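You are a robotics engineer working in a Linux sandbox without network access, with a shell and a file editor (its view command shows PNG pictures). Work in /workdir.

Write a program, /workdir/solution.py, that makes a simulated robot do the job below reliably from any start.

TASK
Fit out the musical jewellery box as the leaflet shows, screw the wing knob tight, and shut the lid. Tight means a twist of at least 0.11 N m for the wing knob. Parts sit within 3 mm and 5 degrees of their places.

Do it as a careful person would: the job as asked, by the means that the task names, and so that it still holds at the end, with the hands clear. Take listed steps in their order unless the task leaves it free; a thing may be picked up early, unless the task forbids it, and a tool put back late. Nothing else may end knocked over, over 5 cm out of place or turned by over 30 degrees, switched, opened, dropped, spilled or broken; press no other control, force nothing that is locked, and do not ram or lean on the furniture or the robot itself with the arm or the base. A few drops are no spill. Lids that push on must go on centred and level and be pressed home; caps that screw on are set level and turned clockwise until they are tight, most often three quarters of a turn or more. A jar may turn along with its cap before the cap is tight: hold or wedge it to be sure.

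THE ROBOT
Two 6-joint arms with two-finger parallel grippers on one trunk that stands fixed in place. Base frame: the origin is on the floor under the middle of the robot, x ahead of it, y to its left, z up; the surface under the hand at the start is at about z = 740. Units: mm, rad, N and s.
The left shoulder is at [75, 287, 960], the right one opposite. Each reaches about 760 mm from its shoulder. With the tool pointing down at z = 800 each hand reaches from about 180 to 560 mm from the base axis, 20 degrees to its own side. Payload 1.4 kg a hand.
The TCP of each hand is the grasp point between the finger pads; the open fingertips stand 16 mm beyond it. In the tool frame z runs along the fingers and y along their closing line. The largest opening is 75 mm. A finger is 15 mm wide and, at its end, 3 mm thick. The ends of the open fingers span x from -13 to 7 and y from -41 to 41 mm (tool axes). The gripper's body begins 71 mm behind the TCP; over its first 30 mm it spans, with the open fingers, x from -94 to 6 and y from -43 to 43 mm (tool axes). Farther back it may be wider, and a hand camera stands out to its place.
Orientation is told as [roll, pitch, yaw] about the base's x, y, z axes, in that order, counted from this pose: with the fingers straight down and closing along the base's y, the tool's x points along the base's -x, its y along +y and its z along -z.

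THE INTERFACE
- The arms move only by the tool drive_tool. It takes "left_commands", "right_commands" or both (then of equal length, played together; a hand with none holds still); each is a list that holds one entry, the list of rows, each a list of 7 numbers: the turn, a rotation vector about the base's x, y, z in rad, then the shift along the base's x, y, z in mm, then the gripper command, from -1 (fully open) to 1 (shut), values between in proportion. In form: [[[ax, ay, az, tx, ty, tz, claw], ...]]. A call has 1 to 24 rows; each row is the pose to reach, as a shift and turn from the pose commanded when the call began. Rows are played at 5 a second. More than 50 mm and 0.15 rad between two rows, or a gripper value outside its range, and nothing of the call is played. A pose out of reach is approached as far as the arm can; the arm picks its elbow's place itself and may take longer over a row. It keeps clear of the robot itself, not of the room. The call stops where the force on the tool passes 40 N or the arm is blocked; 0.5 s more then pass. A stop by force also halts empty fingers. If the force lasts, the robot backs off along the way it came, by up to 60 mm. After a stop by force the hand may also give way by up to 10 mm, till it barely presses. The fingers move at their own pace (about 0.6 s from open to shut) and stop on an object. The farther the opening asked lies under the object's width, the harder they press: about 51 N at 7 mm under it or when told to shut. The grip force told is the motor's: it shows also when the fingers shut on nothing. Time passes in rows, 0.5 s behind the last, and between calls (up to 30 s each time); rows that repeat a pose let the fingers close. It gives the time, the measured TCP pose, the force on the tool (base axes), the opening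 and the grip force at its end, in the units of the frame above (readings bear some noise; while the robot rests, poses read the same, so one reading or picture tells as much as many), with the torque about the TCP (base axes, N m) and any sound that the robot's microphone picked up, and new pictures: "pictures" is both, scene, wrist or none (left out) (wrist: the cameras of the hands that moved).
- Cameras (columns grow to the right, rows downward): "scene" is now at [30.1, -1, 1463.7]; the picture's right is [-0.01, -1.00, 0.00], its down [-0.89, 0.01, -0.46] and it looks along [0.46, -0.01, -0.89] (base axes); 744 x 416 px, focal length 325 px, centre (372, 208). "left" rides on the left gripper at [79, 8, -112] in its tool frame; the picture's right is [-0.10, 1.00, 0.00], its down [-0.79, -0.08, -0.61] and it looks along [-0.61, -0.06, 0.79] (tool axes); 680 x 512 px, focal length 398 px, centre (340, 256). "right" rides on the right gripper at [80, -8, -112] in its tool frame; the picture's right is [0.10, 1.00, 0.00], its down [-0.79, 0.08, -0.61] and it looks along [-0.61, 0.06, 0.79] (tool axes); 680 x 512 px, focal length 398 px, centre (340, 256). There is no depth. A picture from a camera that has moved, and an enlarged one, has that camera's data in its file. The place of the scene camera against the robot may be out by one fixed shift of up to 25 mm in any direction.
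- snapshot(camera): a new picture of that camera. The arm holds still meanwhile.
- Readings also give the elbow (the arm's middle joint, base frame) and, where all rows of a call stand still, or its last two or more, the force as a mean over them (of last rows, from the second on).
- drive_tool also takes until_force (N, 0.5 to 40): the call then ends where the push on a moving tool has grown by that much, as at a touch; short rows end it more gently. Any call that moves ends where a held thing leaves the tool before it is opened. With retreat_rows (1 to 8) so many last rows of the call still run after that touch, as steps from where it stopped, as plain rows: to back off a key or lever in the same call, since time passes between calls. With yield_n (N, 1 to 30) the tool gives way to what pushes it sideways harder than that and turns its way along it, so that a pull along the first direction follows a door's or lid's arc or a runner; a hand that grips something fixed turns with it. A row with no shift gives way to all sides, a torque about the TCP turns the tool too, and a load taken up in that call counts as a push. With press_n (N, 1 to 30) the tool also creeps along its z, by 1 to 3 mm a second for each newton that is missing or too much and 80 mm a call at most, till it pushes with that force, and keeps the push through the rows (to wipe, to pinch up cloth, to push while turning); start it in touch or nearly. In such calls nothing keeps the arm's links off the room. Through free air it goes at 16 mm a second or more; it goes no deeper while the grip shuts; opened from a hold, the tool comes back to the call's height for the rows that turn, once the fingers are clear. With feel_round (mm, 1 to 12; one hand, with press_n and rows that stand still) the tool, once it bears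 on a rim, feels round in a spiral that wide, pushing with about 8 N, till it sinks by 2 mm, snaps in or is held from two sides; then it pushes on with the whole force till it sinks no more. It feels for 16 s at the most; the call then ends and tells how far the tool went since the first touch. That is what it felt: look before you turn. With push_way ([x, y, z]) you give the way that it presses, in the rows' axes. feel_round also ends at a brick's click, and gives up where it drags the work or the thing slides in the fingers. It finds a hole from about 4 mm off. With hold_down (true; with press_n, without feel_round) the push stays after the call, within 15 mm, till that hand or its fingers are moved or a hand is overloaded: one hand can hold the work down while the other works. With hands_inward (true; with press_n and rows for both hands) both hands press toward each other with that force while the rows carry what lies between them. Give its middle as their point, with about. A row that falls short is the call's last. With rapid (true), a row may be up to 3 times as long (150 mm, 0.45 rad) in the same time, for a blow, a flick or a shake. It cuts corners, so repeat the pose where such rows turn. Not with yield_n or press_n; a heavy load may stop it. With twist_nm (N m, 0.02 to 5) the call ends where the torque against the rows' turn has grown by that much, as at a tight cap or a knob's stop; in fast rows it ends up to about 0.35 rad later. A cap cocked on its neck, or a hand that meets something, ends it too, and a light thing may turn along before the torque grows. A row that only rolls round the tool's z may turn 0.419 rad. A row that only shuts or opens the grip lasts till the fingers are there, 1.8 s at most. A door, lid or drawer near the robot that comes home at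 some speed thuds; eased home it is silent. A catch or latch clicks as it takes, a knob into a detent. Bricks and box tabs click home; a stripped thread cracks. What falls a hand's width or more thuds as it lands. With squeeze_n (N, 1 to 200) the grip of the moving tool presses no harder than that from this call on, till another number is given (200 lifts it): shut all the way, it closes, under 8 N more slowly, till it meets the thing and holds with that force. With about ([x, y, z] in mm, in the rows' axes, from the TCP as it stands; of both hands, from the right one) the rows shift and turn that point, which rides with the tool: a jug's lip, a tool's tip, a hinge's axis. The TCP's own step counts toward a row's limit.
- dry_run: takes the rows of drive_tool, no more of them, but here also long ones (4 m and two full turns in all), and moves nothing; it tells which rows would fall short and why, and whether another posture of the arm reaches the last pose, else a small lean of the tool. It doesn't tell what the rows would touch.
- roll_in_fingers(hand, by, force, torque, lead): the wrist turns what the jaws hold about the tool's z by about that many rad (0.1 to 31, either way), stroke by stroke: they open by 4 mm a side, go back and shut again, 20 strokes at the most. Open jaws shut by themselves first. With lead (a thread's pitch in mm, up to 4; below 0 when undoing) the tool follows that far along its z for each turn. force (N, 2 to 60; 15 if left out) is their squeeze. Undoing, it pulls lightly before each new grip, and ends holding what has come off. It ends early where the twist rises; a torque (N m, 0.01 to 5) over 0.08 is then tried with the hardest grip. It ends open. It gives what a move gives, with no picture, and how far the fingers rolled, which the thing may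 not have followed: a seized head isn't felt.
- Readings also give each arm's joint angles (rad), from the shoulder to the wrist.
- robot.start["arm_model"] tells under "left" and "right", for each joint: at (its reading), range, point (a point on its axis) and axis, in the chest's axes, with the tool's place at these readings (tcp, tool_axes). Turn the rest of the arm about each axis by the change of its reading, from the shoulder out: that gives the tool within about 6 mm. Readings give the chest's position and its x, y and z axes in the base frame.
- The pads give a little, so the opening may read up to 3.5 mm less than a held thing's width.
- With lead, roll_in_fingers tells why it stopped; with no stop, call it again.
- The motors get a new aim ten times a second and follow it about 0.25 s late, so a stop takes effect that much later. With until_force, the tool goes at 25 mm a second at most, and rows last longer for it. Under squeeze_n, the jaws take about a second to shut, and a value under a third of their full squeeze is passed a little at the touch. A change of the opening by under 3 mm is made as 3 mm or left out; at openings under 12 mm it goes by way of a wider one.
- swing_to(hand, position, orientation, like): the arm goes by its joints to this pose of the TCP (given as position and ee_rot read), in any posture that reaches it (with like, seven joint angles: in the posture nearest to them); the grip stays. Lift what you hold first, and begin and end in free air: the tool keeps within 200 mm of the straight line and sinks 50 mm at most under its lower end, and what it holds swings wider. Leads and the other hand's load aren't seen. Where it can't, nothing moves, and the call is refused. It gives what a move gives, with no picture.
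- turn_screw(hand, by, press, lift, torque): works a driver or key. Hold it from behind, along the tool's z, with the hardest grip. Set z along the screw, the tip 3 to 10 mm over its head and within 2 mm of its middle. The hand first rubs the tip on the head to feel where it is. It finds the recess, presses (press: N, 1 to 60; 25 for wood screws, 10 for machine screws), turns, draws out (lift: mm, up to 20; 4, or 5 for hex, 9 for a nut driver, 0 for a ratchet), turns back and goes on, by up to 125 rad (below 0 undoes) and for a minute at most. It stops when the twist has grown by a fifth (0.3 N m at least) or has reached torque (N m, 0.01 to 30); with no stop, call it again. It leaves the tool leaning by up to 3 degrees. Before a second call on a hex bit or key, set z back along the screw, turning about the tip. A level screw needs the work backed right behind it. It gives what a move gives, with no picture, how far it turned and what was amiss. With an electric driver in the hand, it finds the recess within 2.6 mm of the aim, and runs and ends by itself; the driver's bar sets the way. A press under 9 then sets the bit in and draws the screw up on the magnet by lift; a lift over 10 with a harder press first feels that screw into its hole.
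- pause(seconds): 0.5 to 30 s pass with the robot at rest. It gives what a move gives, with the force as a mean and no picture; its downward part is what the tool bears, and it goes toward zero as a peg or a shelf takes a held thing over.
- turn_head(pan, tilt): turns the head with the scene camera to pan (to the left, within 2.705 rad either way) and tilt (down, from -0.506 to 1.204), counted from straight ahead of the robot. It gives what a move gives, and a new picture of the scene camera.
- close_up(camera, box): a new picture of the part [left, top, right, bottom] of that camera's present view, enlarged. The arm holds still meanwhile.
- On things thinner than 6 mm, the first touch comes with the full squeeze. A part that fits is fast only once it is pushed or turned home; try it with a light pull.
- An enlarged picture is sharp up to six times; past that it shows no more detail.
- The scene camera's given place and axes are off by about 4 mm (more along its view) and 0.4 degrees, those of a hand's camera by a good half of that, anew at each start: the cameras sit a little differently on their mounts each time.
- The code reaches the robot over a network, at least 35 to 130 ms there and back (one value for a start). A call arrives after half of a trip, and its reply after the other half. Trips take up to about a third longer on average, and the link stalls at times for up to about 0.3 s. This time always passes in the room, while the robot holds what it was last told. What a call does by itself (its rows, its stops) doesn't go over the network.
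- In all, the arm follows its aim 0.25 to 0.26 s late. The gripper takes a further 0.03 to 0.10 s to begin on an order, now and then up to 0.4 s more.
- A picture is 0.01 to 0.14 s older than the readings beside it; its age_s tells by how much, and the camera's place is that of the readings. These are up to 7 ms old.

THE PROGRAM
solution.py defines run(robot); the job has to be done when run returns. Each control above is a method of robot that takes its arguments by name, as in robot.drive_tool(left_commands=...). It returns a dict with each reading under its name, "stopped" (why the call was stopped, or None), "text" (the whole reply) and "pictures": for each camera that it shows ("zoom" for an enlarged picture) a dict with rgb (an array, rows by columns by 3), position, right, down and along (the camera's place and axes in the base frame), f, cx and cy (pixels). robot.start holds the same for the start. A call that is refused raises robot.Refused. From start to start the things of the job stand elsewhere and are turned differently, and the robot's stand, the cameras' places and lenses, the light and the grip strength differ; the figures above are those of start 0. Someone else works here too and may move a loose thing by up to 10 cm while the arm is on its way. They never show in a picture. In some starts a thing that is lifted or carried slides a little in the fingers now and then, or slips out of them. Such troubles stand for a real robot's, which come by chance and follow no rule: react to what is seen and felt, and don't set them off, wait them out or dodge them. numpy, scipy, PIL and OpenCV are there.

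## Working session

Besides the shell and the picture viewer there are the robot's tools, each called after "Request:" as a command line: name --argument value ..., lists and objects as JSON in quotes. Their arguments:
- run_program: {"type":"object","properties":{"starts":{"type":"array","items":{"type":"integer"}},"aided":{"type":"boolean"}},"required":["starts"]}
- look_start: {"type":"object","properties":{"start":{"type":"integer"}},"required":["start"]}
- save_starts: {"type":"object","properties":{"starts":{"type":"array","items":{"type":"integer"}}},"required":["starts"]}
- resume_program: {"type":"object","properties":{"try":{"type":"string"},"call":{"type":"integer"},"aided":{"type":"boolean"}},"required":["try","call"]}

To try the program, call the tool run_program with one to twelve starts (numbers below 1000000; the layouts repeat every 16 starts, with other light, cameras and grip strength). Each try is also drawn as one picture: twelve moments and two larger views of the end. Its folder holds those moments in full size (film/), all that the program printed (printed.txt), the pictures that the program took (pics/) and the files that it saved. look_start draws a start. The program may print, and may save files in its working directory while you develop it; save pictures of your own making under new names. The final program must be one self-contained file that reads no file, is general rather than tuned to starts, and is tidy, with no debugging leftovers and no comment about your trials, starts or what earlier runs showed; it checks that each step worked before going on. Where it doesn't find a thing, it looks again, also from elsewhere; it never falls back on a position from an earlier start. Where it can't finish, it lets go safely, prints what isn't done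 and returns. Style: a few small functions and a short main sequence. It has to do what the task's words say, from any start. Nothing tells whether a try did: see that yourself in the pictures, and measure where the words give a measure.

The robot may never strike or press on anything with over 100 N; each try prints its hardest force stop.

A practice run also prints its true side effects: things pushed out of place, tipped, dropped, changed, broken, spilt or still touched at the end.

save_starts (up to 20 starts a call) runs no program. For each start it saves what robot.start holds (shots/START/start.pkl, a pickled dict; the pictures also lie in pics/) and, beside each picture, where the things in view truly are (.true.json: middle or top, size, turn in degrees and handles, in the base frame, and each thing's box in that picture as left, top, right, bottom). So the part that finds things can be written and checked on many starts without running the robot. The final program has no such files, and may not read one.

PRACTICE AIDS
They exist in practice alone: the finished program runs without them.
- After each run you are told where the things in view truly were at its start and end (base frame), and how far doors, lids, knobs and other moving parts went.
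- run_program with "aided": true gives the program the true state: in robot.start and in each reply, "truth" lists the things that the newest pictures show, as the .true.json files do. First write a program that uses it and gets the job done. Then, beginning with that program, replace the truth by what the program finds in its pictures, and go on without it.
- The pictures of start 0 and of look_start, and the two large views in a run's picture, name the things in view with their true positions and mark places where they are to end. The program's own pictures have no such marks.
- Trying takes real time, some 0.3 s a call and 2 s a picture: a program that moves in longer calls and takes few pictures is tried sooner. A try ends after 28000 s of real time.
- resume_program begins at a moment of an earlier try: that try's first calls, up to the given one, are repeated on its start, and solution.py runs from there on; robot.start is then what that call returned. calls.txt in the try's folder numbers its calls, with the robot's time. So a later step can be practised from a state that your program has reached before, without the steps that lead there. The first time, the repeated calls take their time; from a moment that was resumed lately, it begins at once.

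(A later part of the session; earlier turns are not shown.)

```bash
cd /workdir && wc -l src/*.py dev/link.py && cat build.sh && cat dev/link.py
```

```text
    73 src/a_geom.py
    99 src/b_shape.py
   195 src/c_fit.py
    77 src/d_models.py
    62 src/e_arm.py
   111 src/e_kit.py
   237 src/f_hand.py
   169 src/g_find.py
   121 src/g_stray.py
    75 src/h_plan.py
   242 src/i_bench.py
   537 src/j_moves.py
    92 src/k_knob.py
   267 src/l_lid.py
    82 src/m_main.py
    87 dev/link.py
  2526 total
#!/bin/bash
cd /workdir; cat src/*.py dev/link.py "$@" > solution.py; python3 -c "import ast;ast.parse(open('/workdir/solution.py').read())"


import pickle, time, sys
np.set_printoptions(suppress=True,linewidth=200,precision=2)
LOG=[]; TAG=[None]; NOTES=open('notes.txt','w'); STATE=[None]; TRUTH={}
def dd(d): return np.r_[d[:3],d[3:]/DEG].round(1)
def note(*a):
    f=lambda x: ' '.join('%.1f'%v for v in dd(x)).join('[]') if isinstance(x,np.ndarray) and x.shape==(6,) else '%.2f'%x if isinstance(x,float) else str(x)
    print('%d %.0fs'%(len(LOG),STATE[0]['time'] if STATE[0] else 0),*map(f,a),file=NOTES,flush=True)
_call=Link.call
def _logged(s,name,**kw):
    try: r=_call(s,name,**kw)
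    except Trouble as t: note('REFUSED',t); raise
    STATE[0]=s.state
    if r.get('sound'): note('SOUND',r['sound'])
    if r.get('stopped'): note('STOPPED',r['stopped'])
    LOG.append(dict(name=name,kw=kw,r={k:v for k,v in r.items() if k!='pictures'})); return r
Link.call=_logged
FITS=[]
_locate=locate
def locate(view,shape,T,spread,reach,*a,**k):
    out=_locate(view,shape,T,spread,reach,*a,**k)
    img=view.rgb.copy(); img[~view.mask]=img[~view.mask]//2+60
    _,_,uv,nm=outline(view,shape,out[0])
    if len(uv):
        off,w=match_edges(view,uv,nm,2)
        for p,o,ww in zip(uv,off,w): cv2.circle(img,tuple(np.round(p*16).astype(int).tolist()),14,(0,255,0) if ww>0.2 and abs(o)<1 else (255,0,255),-1,cv2.LINE_AA,4)
    cv2.imwrite('fit%03d_%d.jpg'%(len(LOG),len(FITS)),img[...,::-1])
    FITS.append(dict(n=len(LOG),rgb=cv2.imencode('.png',view.rgb)[1],f=view.f,centre=view.centre,pose=view.pose,mask=np.packbits(view.mask),solids=shape.solids,T=T,spread=spread,reach=reach,out=out,blockers=[(b.solids,M,m) for b,M,m in view.blockers]))
    return out
def save(): pickle.dump(LOG,open('log.pkl','wb')); pickle.dump(FITS,open('fits.pkl','wb'))
def truth(r,name):
    t=r.get('truth',[]); t=t['things'] if isinstance(t,dict) else t
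    return [x for x in t if x['name']==name]

SKIP=(); CK={}; BASE=[0]
def checkpoint(b,tag):
    CK[tag]=dict(n=len(LOG)+BASE[0],rise=b.rise,ground=b.ground,things=[dict(pose=t.pose,slot=t.slot,fallen=t.fallen,lookout=t.lookout and (t.lookout[0].side,t.lookout[1]),holder=t.holder and b.things.index(t.holder)) for t in b.things],
        hands=[{**{k:v for k,v in vars(h).items() if k not in('link','load','form')},'load':h.load and b.things.index(h.load)} for h in b.hands])
    note('CHECKPOINT',tag,CK[tag]['n']); pickle.dump(CK,open('ck.pkl','wb'))
def restore(robot,blob):
    import base64,zlib
    cks=pickle.loads(zlib.decompress(base64.b64decode(blob))); b=Bench.__new__(Bench); b.link=Link(robot); b.things=kit(); b.box=b.things[0]; c=cks
    b.rise,b.ground,BASE[0]=c['rise'],c['ground'],c['n']; b.hands=[]; b.home=None
    for t,d in zip(b.things,c['things']): vars(t).update(d); t.holder=None if d['holder'] is None else b.things[d['holder']]
    for d in c['hands']:
        h=Hand.__new__(Hand); h.jolt=np.array([JOLT,JOLT]); d.pop('form',0); vars(h).update(d); h.link=b.link; h.load=None if d['load'] is None else b.things[d['load']]; b.hands.append(h)
    for t in b.things: t.lookout=t.lookout and (b.hands[t.lookout[0]=='right'],t.lookout[1])
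    return b
NM={'box':'jewellery box','rack':'divider rack','rest':'parts rest','movement':'music movement','cover':'movement cover','pillow':'watch pillow'}
def tell(b,thing):
    if 'truth' not in b.link.robot.start: return
    hand=min(b.hands,key=lambda h:abs(h.pose[1,3]))
    r=b.link.call('snapshot',camera=hand.side); bx=truth(r,'jewellery box')
    if thing is None:
        note('TRUTH lid',[t.get('now') for t in truth(r,'jewellery box glass lid')],[(t['centre'],t['yaw']) for t in bx]); return
    for t in truth(r,NM.get(thing.kind.name,thing.kind.name)):
        if bx:
            B=flat(*bx[0]['centre'][:2],bx[0]['yaw']*DEG); p=apply(inv(B),t['centre'])
            if norm(p[:2]-thing.slot[:2,3])<15: note('TRUTH',t['name'],p.round(1),round((t['yaw']-bx[0]['yaw']+45)%90-45),{k:v for k,v in t.items() if k not in('name','size','box','centre','yaw')})
def run(robot,first=0,last=99):
    b=restore(robot,BLOB) if 'BLOB' in globals() else Bench(robot); todo=list(enumerate(steps()))[FIRST if 'BLOB' in globals() else first:last]; todo=[t for t in todo if t[0] not in SKIP]
    try:
        while todo:
            checkpoint(b,str(todo[0][0])); note('STEP',todo[0][1][0])
            if not attempt(b,todo[0][1][1]): break
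            todo.pop(0); save()
        attempt(b,stand_clear); print('left:',[t[1][0] for t in todo])
    finally: save()
def spy(b,hand,tag):
    if 'truth' not in b.link.robot.start: return
    r=b.link.call('snapshot',camera=hand.side); bx=truth(r,'jewellery box')
    if bx:
        B=inv(flat(*bx[0]['centre'][:2],bx[0]['yaw']*DEG))
        note('SPY',tag,[(n[-5:],apply(B,t['centre']).round(1)[:2].tolist(),t['yaw'],t.get('foot_top_z')) for n in('wing knob',) for t in truth(r,n)])
_stray=stray
def stray(plan,views,kind,spot):
    out=_stray(plan,views,kind,spot)
    pk=lambda v: dict(rgb=cv2.imencode('.png',v.rgb)[1],f=v.f,centre=v.centre,pose=v.pose,mask=np.packbits(v.mask),blockers=[(b.solids,M,m) for b,M,m in v.blockers])
    pickle.dump(dict(plan=pk(plan),views=[pk(v) for v in views],kind=kind.name,spot=spot,out=out,truth=LOG[-1]['r'].get('truth')),open('stray%03d.pkl'%len(LOG),'wb'))
    ims=[]
    for v in views:
        img=v.rgb.copy(); img[~v.mask]=img[~v.mask]//2+40
        for p in outline(v,kind.shape,out[1])[2] if out[0] else []: cv2.circle(img,tuple(np.round(p*16).astype(int).tolist()),14,(0,255,0),-1,cv2.LINE_AA,4)
        ims.append(img)
    cv2.imwrite('stray%03d.jpg'%len(LOG),np.hstack(ims)[...,::-1])
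    return out
```

```bash
cd /workdir && cat src/h_plan.py
```

```text
# ---------------------------------------------------------------- planning

LIFT = 70.0  # how high things are raised to be carried


def tilt(T):
    """The angle between the tool and straight down."""
    return np.arccos(np.clip(-T[2, 2], -1, 1))


def bearing(hand, T):
    """The direction in which T lies from the hand's shoulder."""
    return np.arctan2(T[1, 3] + 300 * SIDE[hand.side], T[0, 3] - 60)


def nearness(T, gap, obstacles):
    """About how near the gripper at T comes to the obstacles, up to 12 mm."""
    hand, least = gripper(round(gap)), 12
    for shape, pose in obstacles:
        M = inv(pose) @ T
        corners = apply(M, hand.corners)
        if (corners.min(0) < shape.high + 12).all() and (corners.max(0) > shape.low - 12).all():
            least = min(least, shape.distance(apply(M, hand.points)), hand.distance(apply(inv(M), shape.points)))
    return least


def clearance(T, gap, obstacles):
    """The same, but none if the gripper meets the table."""
    return nearness(T, gap, obstacles) if apply(T, gripper(round(gap)).corners)[:, 2].min() > TABLE + 0.5 else 0


def off_stand(T, gap):
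    """T, moved ahead or up as little as it takes to keep off the robot's stand, where a call would end."""
    poses = (move(*way) @ T for step in range(0, 400, 2) for way in ((step, 0, 0), (0, 0, step)))
    return next(M for M in poses if nearness(M, gap, [(STAND, move())]) >= 4)


def effort(hand, T, heights=(0, LIFT)):
    """How awkward it is for the hand to work at these heights over T; infinite where it can't."""
    room = min(leeway(hand.solve(raised(T, height))) for height in heights)
    if room < (0.015 if hand.load else 0.05):
        return np.inf
    free = min(nearness(raised(T, height), 40, [(STAND, move(*hand.shift + (12, 0, 2)))]) for height in heights)
    return (0.1 / room) ** 2 + (tilt(T) / 0.6) ** 2 + (2 - free / 6) ** 2


def skeleton(hand, poses):
    """Balls along the arm, the camera and the fingers, as rows of place and radius, with the tool at these poses."""
    chains = np.array([np.c_[[*(frame[:3, 3] for frame in links(hand.side, hand.solve(T))[:3]),
                              *apply(T, [(80, 0, -115), (-44, 0, -100), (0, 0, 0)])], (55, 55, 55, 50, 50, 25)] for T in poses])
    return np.linspace(chains[:, :-1], chains[:, 1:], 5)[1:].reshape(-1, 4)


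def route(hand, T, obstacles):
    """A path of joint angles to T that keeps up and, by bowing in, clear of the obstacles."""
    corners = gripper(round(hand.gap)).corners
    if hand.load:
        corners = np.vstack([corners, apply(hand.held, hand.load.kind.shape.corners)])
    start, goal = hand.q, hand.solve(T)
    floor = min(TABLE + LIFT + 10, *(apply(M, corners)[:, 2].min() for M in (hand.pose, T)))
    n = int(max(np.abs(goal - start) / (0.075, 0.07, 0.07, 0.1, 0.1, 0.11))) + 3
    shares = [0.6 * t + 0.4 * t * t * (3 - 2 * t) for t in np.arange(1, n + 1) / n]
    for inward, upward in ((0, 0), (0, 40), (50, 0), (-50, 40), (110, 20), (-100, 90), (170, 60)):
        path = []
        for share in shares:
            q, bow = start + (goal - start) * share, np.sin(np.pi * share)
            M = hand.place(q)
            M = move(*apply(turn('z', SIDE[hand.side] * q[0]), (-inward * bow, 0, upward * bow))) @ M
            path.append(np.clip(hand.solve(raised(M, max(0, floor - apply(M, corners)[:, 2].min()))), LOW, HIGH))
        if all(clearance(hand.place(q), hand.gap, obstacles) > min(10, 40 * (1 - share), 40 * share) - 1
               for q, share in zip(path, shares)):
            return path
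    raise Trouble(f'there is no free way for the {hand.side} hand')
```

```bash
cd /workdir && cat src/j_moves.py
```

```text
# ---------------------------------------------------------------- choosing how to move a thing

@dataclass
class Hold:
    """A way for a hand to hold a thing at a place."""
    cost: float
    hand: Hand
    grasp: np.ndarray  # the tool's pose on the thing
    width: float
    place: np.ndarray = None
    gap: float = 0  # how far the fingers can open there
    rise: float = 0  # how far over the place the thing has to be let go
    askew: np.ndarray = None  # the tool's pose on the thing before that turns in between the closing fingers


def grasps(pinches, leans, shifts):
    """The poses of the tool for these pinches, each with the width between the pads."""
    return [(T @ move(shift, 0, -6 * abs(np.sin(lean))) @ turn('y', lean) @ turn('z', flip) @ move(z=-TIP), width)
            for (T, width), shift, lean, flip in product(pinches, shifts, np.radians(leans), (0, np.pi))]


def holds(bench, thing, place, choice, spares, margin, drop=0, skew=0):
    """The ways to hold the thing at a place, or up to drop over it, with the fingers opened by one of the spares.

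    skew turns the tool about the vertical. Ways like those that have failed cost more."""
    for hand, (grasp, width) in product(bench.hands, choice):
        T = nudge(place @ grasp @ move(z=TIP), np.array([0, 0, 0, 0, 0, skew])) @ move(z=-TIP)
        cost = effort(hand, T) if tilt(T) < 75 * DEG else np.inf
        itself = [] if hand.load else [(thing.kind.shape, raised(place, LIFT))]
        if cost < np.inf and clearance(raised(place @ grasp, LIFT), width + 3, itself) > 0.5:
            obstacles = bench.obstacles(hand, thing)
            cost += sum(3 / (1 + norm(between(T, M) * (0.01, 0.01, 0.01, 4, 4, 4)) ** 2) for h, M in thing.failures if h is hand)
            for rise, spare in product(np.arange(drop + 1), spares):
                gap = min(width + spare, 75)
                if (all(clearance(raised(T, rise), opening, obstacles) > margin for opening in (gap, width, (gap + width) / 2))
                        and clearance(raised(T, LIFT), gap, itself) > 1 and clearance(raised(T, LIFT), gap, obstacles[:2]) > 3):
                    yield Hold(cost + (rise / 10) ** 2 + 4 / spare + 4 * abs(skew), hand, grasp, width, place, gap, rise,
                               inv(place) @ T)
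                    break


def meeting(giver, taker):
    """The cost and the pose of a thing in the air that passes from one hold to the other."""
    if clearance(raised(taker.grasp, 2 * TABLE), taker.width + 16,
                 [(gripper(round(giver.width + 10)), raised(giver.grasp, 2 * TABLE))]) < 3.5:
        return np.inf, None
    left, right = (hold.grasp[:3, 2] for hold in sorted((giver, taker), key=lambda hold: hold.hand.side))
    level = np.eye(4)
    level[:3, :3] = Rotation.align_vectors([(0, 0, -1), (0, 1, 0)], [left + right, right - left])[0].as_matrix()
    poses = [flat(340, 0, yaw, TABLE + 160) @ turn('y', pitch) @ turn('x', lean) @ level
             for yaw, pitch, lean in product((0, -0.4, 0.4), (0, -0.4), (0, -0.3, 0.3))]
    costs = [sum(effort(hold.hand, T @ hold.grasp, (0,)) for hold in (giver, taker)) / 8 for T in poses]
    return min(costs), poses[np.argmin(costs)]


def cheapest(picks, puts, toll):
    """The cost of the best way from one of the picks to one of the puts, and that way: pick, meeting and put.

    toll is the cost of a change of hands."""
    best = np.inf, None
    for pick, put in sorted(product(picks, puts), key=lambda pair: pair[0].cost + pair[1].cost):
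        cost = pick.cost + put.cost
        if pick.hand is put.hand and pick.grasp is put.grasp and cost < best[0]:
            best = cost, (pick, None, put)
        elif pick.hand is not put.hand and cost + toll < best[0] and -0.85 < pick.grasp[:3, 2] @ put.grasp[:3, 2] < 0.3:
            awkward, T = meeting(pick, put)
            best = min(best, (cost + toll + awkward, (pick, T, put)), key=lambda item: item[0])
    return best


def seatings(bench, thing, seat, choice, margin):
    """The ways to hold a thing at its seat, from which it can be given its twist."""
    kind, puts = thing.kind, []
    for yaw in np.linspace(0, 2 * np.pi, 12 if kind.twist else 1 + kind.twofold, endpoint=False):
        for put in holds(bench, thing, bench.box.pose @ seat @ turn('z', yaw), choice, (16, 7), margin, kind.drop):
            twisted = [put.hand.solve(put.place @ turn('z', -kind.twist * share) @ put.grasp) for share in (0.5, 1)]
            sight = apply(put.place @ put.grasp, put.hand.mount[:3, 3]) - put.place[:3, 3]
            if min(map(leeway, twisted)) > 0.04:
                unseen = (norm(sight[:2]) / sight[2]) ** 2 if kind.twist else 9 * (kind is RING_ROLL and put.width < 30)
                puts.append(replace(put, cost=3 * put.cost + unseen))
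    return sorted(puts, key=lambda put: put.cost)


def stopovers(bench, thing, choice, puts, limit):
    """The ways to set a thing down on the table, from where it gets to one of the puts at a cost under limit."""
    kind = thing.kind
    easy = [put for hand in bench.hands for put in islice((put for put in puts if put.hand is hand), 4)]
    for (x, y), yaw in product(bench.spots(thing, 7 if kind.twist else 5), np.radians(range(0, 360, 30))):
        picks = holds(bench, thing, flat(x, y, yaw), [(put.grasp, put.width) for put in easy], (20,), 3)
        onward = cheapest(picks, easy, kind.tolls[1])[0] + 2 + 15 * kind.plank
        for stop in holds(bench, thing, flat(x, y, yaw), choice if onward < limit else [], (16, 8), 2, 4 * bool(bench.holding(thing))):
            yield replace(stop, cost=stop.cost / 2 + onward)


def way_for(bench, thing, seat):
    """The next move that brings the thing to its seat: straight there, or to a handier spot on the table first.

    Where there is none, it is a pick without a put."""
    kind, hand, best, anyhow = thing.kind, bench.holding(thing), (np.inf, None), []
    plain = grasps(kind.pinches, range(-50, 51, 10), [0])
    fine = grasps(kind.pinches + kind.odd_pinches + kind.stray_pinches * thing.fallen,
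                  range(-180, 180, 10) if thing.fallen else range(-70, 71, 5), {-kind.play, 0, kind.play})
    for choice, skews, spares in ((plain, [0], (32, 20, 13, 8)), (fine, [0], (32, 20, 13, 8)), (fine, (-0.5, -0.25, 0.25, 0.5), (24, 14))):
        picks = [Hold(0, hand, inv(hand.held), hand.width)] if hand else [
            pick for skew in skews for pick in holds(bench, thing, thing.pose, choice, spares, 0.8 if thing.fallen and thing.holder else 2.5, skew=skew)]
        taken, anyhow = list({id(pick.grasp): (pick.grasp, pick.width) for pick in picks}.values()), anyhow + picks
        puts = seatings(bench, thing, seat, choice + taken * bool(hand), -1 if hand and choice is fine else 0.5) if picks else []
        best = min(best, cheapest(picks, puts, kind.tolls[1]), key=lambda item: item[0])
        if puts and best[0] > puts[0].cost + 5 + 2 * bool(hand) + 15 * kind.plank:
            stops = stopovers(bench, thing, taken + plain * bool(kind.twist or thing.fallen), puts, best[0] - 1)
            best = min(best, cheapest(picks, list(stops), kind.tolls[0]), key=lambda item: item[0])
        note('way', kind.name, best[0], best[1] and [(h.hand.side, h.place is not None and round(tilt(h.place @ h.grasp) / DEG), h.width, h.gap, int(h.rise)) for h in best[1][::2]])
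        if best[0] < 16 + 8 * bool(kind.twist or thing.fallen) or hand and choice is fine:
            break
    if not anyhow:
        thing.mislay()
        raise Trouble(f'no hand can take the {kind.name}')
    return best[1] or (min(anyhow, key=lambda pick: pick.cost), None, None)


# ---------------------------------------------------------------- moving things

SPOTS = np.array(list(product(np.linspace(-4, 4, 33), repeat=2)))  # where an opening may lie, beside where it is seen


def feel_table(hand, T):
    """Where the tool at T comes near the table, touches that with the open fingers to mend the hand's height; true if so."""
    corners = np.vstack(fingers(hand.gap))
    tip = move(*corners[apply(T, corners)[:, 2].argmin()])
    over = (T @ tip)[2, 3] - TABLE
    if over < 6:
        hand.shift[2] -= np.clip(hand.peck(raised(T @ tip, -over), tip, 8) + 1.5, -8, 8)
        hand.dip(-11, tip)
    return over < 6


def take(bench, thing, hold):
    """Picks a thing up."""
    hand = hold.hand
    hand.grip(hold.gap)
    bench.reach(hand, thing.pose @ hold.askew)
    for height, seen, reach in ((50, thing.holder or thing, 25), (10, thing, 5)):
        hand.glide(raised(thing.pose @ hold.askew, height))
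        bench.sight(hand, seen, reach)
    if feel_table(hand, thing.pose @ hold.askew):
        bench.sight(hand, thing, 4)
    T = thing.pose @ hold.askew
    hand.glide(T, 5)
    if hand.settle(T, 2.4 if thing.kind.squeeze == SOFT else 1.2) > 8:
        raise Trouble(f'the fingers do not get down to the {thing.kind.name}')
    if thing.kind.twist and hold.width < 6:
        shut_round_wings(hand, 4)
    hand.seize(thing, hold)
    thing.holder, thing.presses, thing.refusals = None, 0, ()
    hand.glide(raised(hand.pose, 12), 4)
    hand.glide(raised(T, LIFT))
    hand.check_load(hand.look())


def shut_round_wings(hand, step):
    """Nearly shuts the fingers round the knob's wings, backing off by that step while they meet its foot; gives the way there."""
    ray = (0, 0, TIP) - hand.mount[:3, 3]
    for _ in range(4):
        hand.grip(7)
        if hand.gap < 9:
            break
        hand.grip(20)
        hand.glide(hand.pose @ move(*-step * ray / norm(ray)), 2)
    note('wings', _)
    return ray / norm(ray)


def pass_over(bench, pick, meet, put):
    """Passes the load from one hand to the other."""
    giver, taker, thing = pick.hand, put.hand, pick.hand.load
    bench.park(taker)
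    bench.go(giver, meet @ inv(giver.held))
    giver.check_load(giver.look())
    pose = giver.pose @ giver.held
    shape = joined((giver.form, move()), (Shape(fingers(giver.gap + 1, FINGER[:3]), 50), inv(giver.held)), step=1.5)
    taker.grip(min(put.width + 16, 75))
    bench.go(taker, pose @ put.grasp @ move(z=-70))
    for back, reach in ((45, 15), (18, 4)):
        taker.glide(pose @ put.grasp @ move(z=-back), 6)
        T, support = locate(taker.anchored(taker.look()), shape, pose, reach * np.array([0.6, 0.6, 0.6, 0.002, 0.002, 0.002]), reach)
        note('pass', support, between(pose, T))
        pose = T
        if support < 0.22:
            raise Trouble(f'the {thing.kind.name} is not to be seen in the {giver.side} hand')
    taker.glide(pose @ put.grasp, 3)
    taker.settle(pose @ put.grasp, 1)
    if thing.kind.twist and put.width < 6:
        ray = shut_round_wings(taker, 6)
        taker.glide(taker.pose @ move(*15 * ray), 2)  # up against the foot, whose distance the camera can't tell
        put = replace(put, grasp=raised(put.grasp, -2))
    taker.seize(thing, replace(put, askew=put.grasp))
    giver.load = None
    giver.grip(min(pick.width + 12, 75))
    giver.glide(giver.pose @ move(z=-50), 6)
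    bench.park(giver)
    taker.check_load(taker.look())


def let_go(hand, gap):
    """Opens the fingers and draws them up; fingers that are hemmed in give way and come up a little first."""
    hand.slacken()
    hand.load = None
    for _ in range(4):
        hand.grip(gap)
        if hand.gap > gap - 4:
            break
        note('hemmed', hand.gap, gap)
        hand.grip(hand.gap - 5)
        hand.glide(raised(hand.pose, 7), 3)
    hand.glide(raised(hand.pose, 10), 4)
    hand.rise(40)


def set_down(bench, hold):
    """Sets the load down on the table."""
    hand, thing = hold.hand, hold.hand.load
    bench.reach(hand, hold.place @ inv(hand.held))
    hand.check_load(hand.look())
    hand.glide(raised(hold.place @ inv(hand.held), 14), 6)
    hand.peck(hold.place, hand.held, 8)
    T = hand.pose @ hand.held
    thing.pose, thing.fallen = flat(*T[:2, 3], heading(T)), thing.kind.plank
    let_go(hand, hold.gap)


def likeliest(misses, play):
    """The spot, beside where an opening with that play is seen, that is most worth a try after these misses.

    Each miss is a spot, with a hint of the way from there to the opening."""
    def hits(spots):
        return np.exp(-cdist(np.divide(spots, play), SPOTS / play) ** 3)

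    odds = (1 + (SPOTS ** 2).sum(1)) ** -2
    for spot, hint in misses:
        odds *= (1 - 0.8 * hits([spot])[0]) * (1 + 0.6 * np.tanh((SPOTS - spot) @ hint))
    return np.r_[SPOTS[(hits(SPOTS) @ odds).argmax()], 0]


def landing(hand, rim, x, aim):
    """Where the point x of the load's foot has come to rest, against its place on the rim, and its drift on the way to its aim."""
    point = hand.held @ move(x)
    spot, arc = (inv(rim @ move(x)) @ hand.pose @ point)[:3, 3], levers(hand.side, hand.q, point)[1, :3] @ rim[:3, :3]
    return spot, spot - aim - arc / arc[2] * (spot - aim)[2]


def enter(bench, hand, seat):
    """Pecks with the load at its opening till it is in; each miss shows which end has caught, how far aside and how high."""
    kind = hand.load.kind
    reach, play = kind.shape.high[0], (2.2, 0.65) if kind.plank else (1.1, 1.1)
    misses, mends = {end: [] for end in BOTH}, {end: np.zeros(3) for end in BOTH}
    for _ in range(16):
        bench.sight(hand, bench.box, 4)
        rim = raised(bench.box.pose @ seat, kind.entry)
        aims = {end: likeliest(misses[end], play) + mends[end] for end in BOTH}
        slope = (aims[1] - aims[-1]) / (2 * reach)
        note('aims', aims[1], aims[-1])
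        height = hand.peck(rim @ move(*(aims[1] + aims[-1]) / 2) @ turn('z', slope[1]) @ turn('y', -slope[2]), hand.held, 7)
        x, y, _ = hand.reading('torque') @ rim[:3, :3]
        if height + 0.5 * hand.reading('contact_force')[2] + 25 * np.hypot(x, y) < -2.8:
            return
        bench.sight(hand, bench.box, 4)
        for end in [1 if y < 0 else -1] if kind.plank else BOTH:
            spot, drift = landing(hand, raised(bench.box.pose @ seat, kind.entry), end * reach, aims[end])
            note('miss', end, spot, drift)
            misses[end].append((spot[:2], np.clip((3 * y, -3 * x), -1, 1) * (0.4 if kind.plank else 1)))
            mends[end] = np.r_[(0.4 * mends[end] - 0.6 * drift)[:2], np.clip(spot[2], -5, 5) * kind.plank]
        hand.dip(height - 10, hand.held)
    raise Trouble(f'the {kind.name} does not go in')


def find_stud(hand, rim, ray, misses):
    """Pecks with the knob, first beside the hole to learn its height along the camera's ray; true once it sinks onto the stud."""
    error = hand.peck(move(*4 * hand.pose[:2, 1]) @ rim, hand.held, 7)
    if abs(error) > 6:
        return False
    hand.held = hand.grasped = move(*ray * error / -(hand.pose[2, :3] @ ray)) @ hand.held
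    mend = np.zeros(3)
    for _ in range(6):
        aim = likeliest(misses, (1.1, 1.1)) + mend
        if hand.peck(rim @ move(*aim), hand.held) < -1.1:
            return True
        spot, drift = landing(hand, rim, 0, aim)
        misses.append((spot[:2], (0, 0)))
        mend = 0.5 * (mend - drift)
    return False


def thread_on(bench, hand, seat, misses):
    """Finds the stud with the knob and turns that as far as the arm allows; true if it has stayed on, else it is turned free."""
    def turning(angles):
        return list(takewhile(lambda q: leeway(q) > 0.04, (hand.solve(axis @ turn('z', a) @ inv(hand.held)) for a in np.radians(angles))))

    bench.sight(hand, bench.box, 4)
    rim, ray = raised(bench.box.pose @ seat, WING_KNOB.entry), hand.held[:3, 3] - hand.mount[:3, 3]
    found = find_stud(hand, rim, ray, misses)
    spy(bench, hand, 'in' if found else 'out')
    axis = flat(*(hand.pose @ hand.held)[:2, 3], heading(rim), rim[2, 3] - 2.5) if found else hand.pose @ hand.held
    path, free = turning(range(0, -181, -5)) * found, turning(range(0, 31, 5))
    if path:
        hand.follow(path, 2.5)
        bench.sight(hand, bench.box, 6)
        off = between(bench.box.pose @ seat, hand.pose @ hand.held)
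        note('thread', 5 * len(path) - 5, off, hand.reading('contact_force'))
        spy(bench, hand, 'turned')
        if norm(np.cross(off[:3], hand.pose[:3, :3] @ ray)) < 3 * norm(ray):
            return True
    hand.follow(path[::-1] + free or [hand.q])
    hand.glide(raised(hand.pose, 11), 4)
    return False


def push_down(bench, hand, seat, rise):
    """Takes the load, which is in its opening, down to that height over its seat, pushing if it sticks; false if it has caught."""
    for press in (0, 3):
        hand.glide(raised(bench.box.pose @ seat @ inv(hand.held), rise - 1), 3, press)
        note('down', press, between(bench.box.pose @ seat, hand.pose @ hand.held), hand.reading('torque'))
        if (hand.pose @ hand.held - bench.box.pose @ seat)[2, 3] < max(rise + 2.5, hand.load.kind.drop):
            break
    hand.slacken()
    bench.sight(hand, bench.box, 4)
    off = between(bench.box.pose @ seat, hand.pose @ hand.held)
    note('release', off)
    return off[2] < rise + 7 and norm(off[3:]) < 8 * DEG


def seat_in(bench, thing, seat, hand, grasp):
    """Takes note that a thing is at its seat, and of where to look at it from; a divider's tilt shows only from the side."""
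    thing.holder, thing.slot, thing.pose, thing.fallen = bench.box, seat, bench.box.pose @ seat, False
    T = raised(thing.pose @ grasp, 65 if thing.kind.plank else 50)
    poses = [T @ turn('z', roll) @ move(30) for roll in (1.1, -1.1, 0.7, -0.7)] if thing.kind.plank else [T]
    thing.lookout = hand, inv(bench.box.pose) @ min(poses, key=lambda T: effort(hand, T, [0]))




def bring_in(bench, hold):
    """Lowers the load into the box and lets it go there."""
    hand, thing, kind = hold.hand, hold.hand.load, hold.hand.load.kind
    seat, high, misses = inv(bench.box.pose) @ hold.place, max(kind.entry + 24, 46), []
    free = kind is RING_ROLL and not bench.seated(kind, move(-BAY, seat[1, 3]))
    outward = np.sign(round(seat[0, 3] + BAY)) * free  # an outer roll goes in free and then hugs its wall

    def tool(height):
        return raised(bench.box.pose @ seat @ inv(hand.held), height)

    bench.reach(hand, tool(0))
    hand.glide(tool(high))
    bench.sight(hand, bench.box, 15)
    hand.glide(tool(high - 8), 5)
    for _ in range(3):
        hand.glide(tool(kind.entry + 11), 5)
        if kind.twist and thread_on(bench, hand, seat, misses):
            seat = flat(*seat[:2, 3], heading(inv(bench.box.pose) @ hand.pose @ hand.held), seat[2, 3])
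            break
        if not kind.twist:
            enter(bench, hand, move(-2.5 * outward) @ seat)
            if push_down(bench, hand, move(2 * outward) @ seat, hold.rise):
                break
    else:
        raise Trouble(f'the {kind.name} does not go in')
    seat_in(bench, thing, seat, hand, inv(hand.held))
    let_go(hand, hold.gap)


def touching(bench, thing, points, cant):
    """The hand and the tool's poses that best take shut fingertips through these points by a thing; None if there is no way.

    cant is the angle by which the tips lead."""
    ahead, ways = np.subtract(points[1], points[0]), []
    canted = nudge(move(), np.r_[0, 0, 0, cant * np.cross(ahead, (0, 0, 1)) / norm(ahead)])
    for hand, lean in product(bench.hands, np.radians(range(-20, 51, 10))):
        for extra, yaw in ((0, heading(bench.box.pose) + np.pi / 2), (2, bearing(hand, thing.pose))):
            tool = canted @ flat(0, 0, yaw, 6 * abs(np.sin(lean))) @ turn('y', -lean) @ DOWN @ move(z=-TIP)
            poses = [move(*point) @ tool for point in points]
            ways.append((max(effort(hand, T) for T in poses) + extra, hand, poses))
    return next(((hand, poses) for cost, hand, poses in sorted(ways, key=lambda way: way[0]) if cost < np.inf and all(
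        clearance(raised(T, 3), 0, bench.obstacles(hand, thing if k else None)) > 0.3 for k, T in enumerate(poses))), None)


def rub(bench, thing, points, press=0, cant=0):
    """Brings shut fingertips down by a thing and takes them through these points, pressing down with so many N; true if done."""
    way, anchor = touching(bench, thing, points, cant), thing.holder or thing
    if way is None:
        return False
    hand, poses = way[0], inv(anchor.pose) @ way[1]
    hand.grip(60)
    bench.reach(hand, anchor.pose @ poses[0])
    hand.glide(raised(anchor.pose @ poses[0], 45))
    bench.sight(hand, anchor, 20)
    first, *others = anchor.pose @ poses
    hand.grip(0, SOFT)
    hand.glide(raised(first, 12 if press else 30))
    hand.settle(first, 1, over=(8, 35))
    hand.glide(raised(first, -0.75 * press), 3)
    hand.glide(hand.pose, 3, press)
    note('touch', apply(hand.pose, (0, 0, TIP)) - apply(first, (0, 0, TIP)), hand.reading('contact_force'))
    for T in others:
        hand.glide(T, 2, press)
    note('rubbed', apply(hand.pose, (0, 0, TIP)) - apply(T, (0, 0, TIP)), hand.reading('contact_force'))
    hand.slacken()
    hand.glide(raised(hand.pose, 15), 4)
    hand.rise(30)
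    hand.grip(60)
    return True


def press_home(bench, thing, found):
    """Presses a part that sits askew down at its highest spot, working it to and fro toward its seat."""
    shape = thing.kind.shape
    sides = [-1] if thing.kind is PLATE else BOTH  # the cover would tip under a push at its back
    spot = max(((*shape.high[:2] * 0.6 * signs, shape.high[2]) for signs in product(BOTH, sides)), key=lambda spot: apply(found, spot)[2])
    top, home = apply(found, spot), apply(thing.pose, spot)
    way = np.r_[(home - top)[:2], 0] / norm((home - top)[:2])
    note('pressed', top - home)
    thing.presses += 1
    rub(bench, thing, [top, home + 3 * way, home - way], press=4)


def shove(bench, thing, place):
    """Pushes a roll that stands in its bay sideways to a place, low down; true if the fingertips get in behind it."""
    off = (inv(place) @ thing.pose)[0, 3]
    thing.presses += 1
    return any(rub(bench, thing, apply(place, [(off + np.sign(off) * room, 0, 5), (np.sign(off) * 11, 0, 5)]), cant=0.18)
               for room in (18, 15.5))


def excess(thing, found):
    """By how many mm a part that is found in that pose stands higher over its seat than it may."""
    corners = thing.kind.shape.corners
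    return (apply(found, corners) - apply(thing.pose, corners))[:, 2].max() - thing.kind.proud * (1 + 0.15 * thing.presses)


def adopt(bench, thing):
    """Works a thing that has fallen nearly into a free seat home without lifting it; false if it lies too far off for that."""
    kind, found = thing.kind, thing.pose
    choice = grasps(kind.pinches, range(-50, 51, 10), [0])
    for seat in (seat for other, seat in SEATS if other is kind and not bench.seated(kind, seat)):
        for put in seatings(bench, thing, seat, choice, 0.5):
            off = between(move(), inv(put.place) @ found)
            aside = kind is RING_ROLL and off[2] < 4 and 2.5 < abs(off[0]) < 46
            if norm(off[aside:2]) > 6 or off[2] > 15 or norm(off[3:5]) > 22 * DEG or abs(off[5]) > 16 * DEG:
                continue
            if aside and (thing.presses > 3 or not shove(bench, thing, put.place)):
                break
            seat_in(bench, thing, seat @ turn('z', heading(inv(bench.box.pose @ seat) @ put.place)), put.hand, put.grasp)
            note('adopt', off, aside)
            if not aside and excess(thing, found) < 0:
                thing.lookout = None
            elif not aside and (thing.presses > 2 or kind in (WORKS, WING_KNOB)):
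                thing.pose, thing.slot, thing.fallen = found, inv(bench.box.pose) @ found, True
                return False
            elif not aside:
                press_home(bench, thing, found)
            return True
    return False




def secure(bench, thing):
    """Sees whether a part sits well in the box and presses it home if not; false if it has to be looked for anew."""
    kind = thing.kind
    while thing.lookout:
        hand, T = thing.lookout[0], bench.box.pose @ thing.lookout[1]
        if norm(between(hand.pose, T) * (1, 1, 1, 80, 80, 80)) > 25:
            bench.park(bench.other(hand))
            bench.go(hand, T)
        found, support = bench.inspect(hand, thing)
        seen, over = support > (0.52 if kind.squeeze == SOFT else 0.35), excess(thing, found)
        note('proud', over + kind.proud)
        tell(bench, thing)
        if seen and over < 0:
            thing.lookout = None
        elif seen and over < 11 and thing.presses < 3 and kind not in (WORKS, WING_KNOB):
            press_home(bench, thing, found)
        else:
            thing.lose(thing.pose)
            return False
    return True


def put_aside(bench, hand):
    """Sets the load on the table, upright if it can be, else however it sits in the fingers."""
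    thing, ways = hand.load, []
    corners = np.vstack([apply(hand.held, thing.kind.shape.corners), gripper(round(hand.gap)).corners])
    for (x, y), yaw, (extra, tool) in product(bench.spots(thing, 8), np.radians(range(0, 360, 30)),
                                              ((0, inv(hand.held)), (30, turn('y', -0.2) @ DOWN))):
        T = flat(x, y, yaw) @ tool
        T = move(*(x, y) - (T @ hand.held)[:2, 3], TABLE + 1 - apply(T, corners)[:, 2].min()) @ T
        ways.append((extra + effort(hand, T) + 100 * (clearance(T, 75, bench.obstacles(hand)) < 3), T))
    if not ways:
        raise Trouble(f'there is no room for the {thing.kind.name}')
    T = min(ways, key=lambda way: way[0])[1]
    bench.reach(hand, T)
    hand.glide(raised(T, 14))
    hand.peck(raised(T @ hand.held, -1), hand.held, 8)
    thing.lose(hand.pose @ hand.held)
    let_go(hand, min(hand.width + 20, 75))


def move_on(bench, thing, seat):
    """Makes the next move that brings a thing to its seat."""
    pick, meet, put = way_for(bench, thing, seat)
    hold, failures = put if pick.hand.load else pick, thing.failures
    thing.failures += ((hold.hand, hold.place @ hold.askew),) if hold else ()  # till the move is through
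    if not pick.hand.load:
        take(bench, thing, pick)
    elif put is None:
        put_aside(bench, pick.hand)
    elif meet is not None:
        pass_over(bench, pick, meet, put)
        if thing.kind.tolls[1] == np.inf:
            set_down(bench, put)
    elif put.place[2, 3] < TABLE + 2:
        set_down(bench, put)
    else:
        bring_in(bench, put)
    thing.failures = failures


def fit(bench, kind, seat):
    """Brings a thing of this kind to its seat in the box."""
    for _ in range(20):
        thing = bench.seated(kind, seat) or bench.fetchable(kind)
        if thing in bench.contents():
            if secure(bench, thing):
                return thing
        elif thing.holder is not bench.box or not adopt(bench, thing):
            move_on(bench, thing, seat)
    raise Trouble(f'the {kind.name} does not get to its seat')
```

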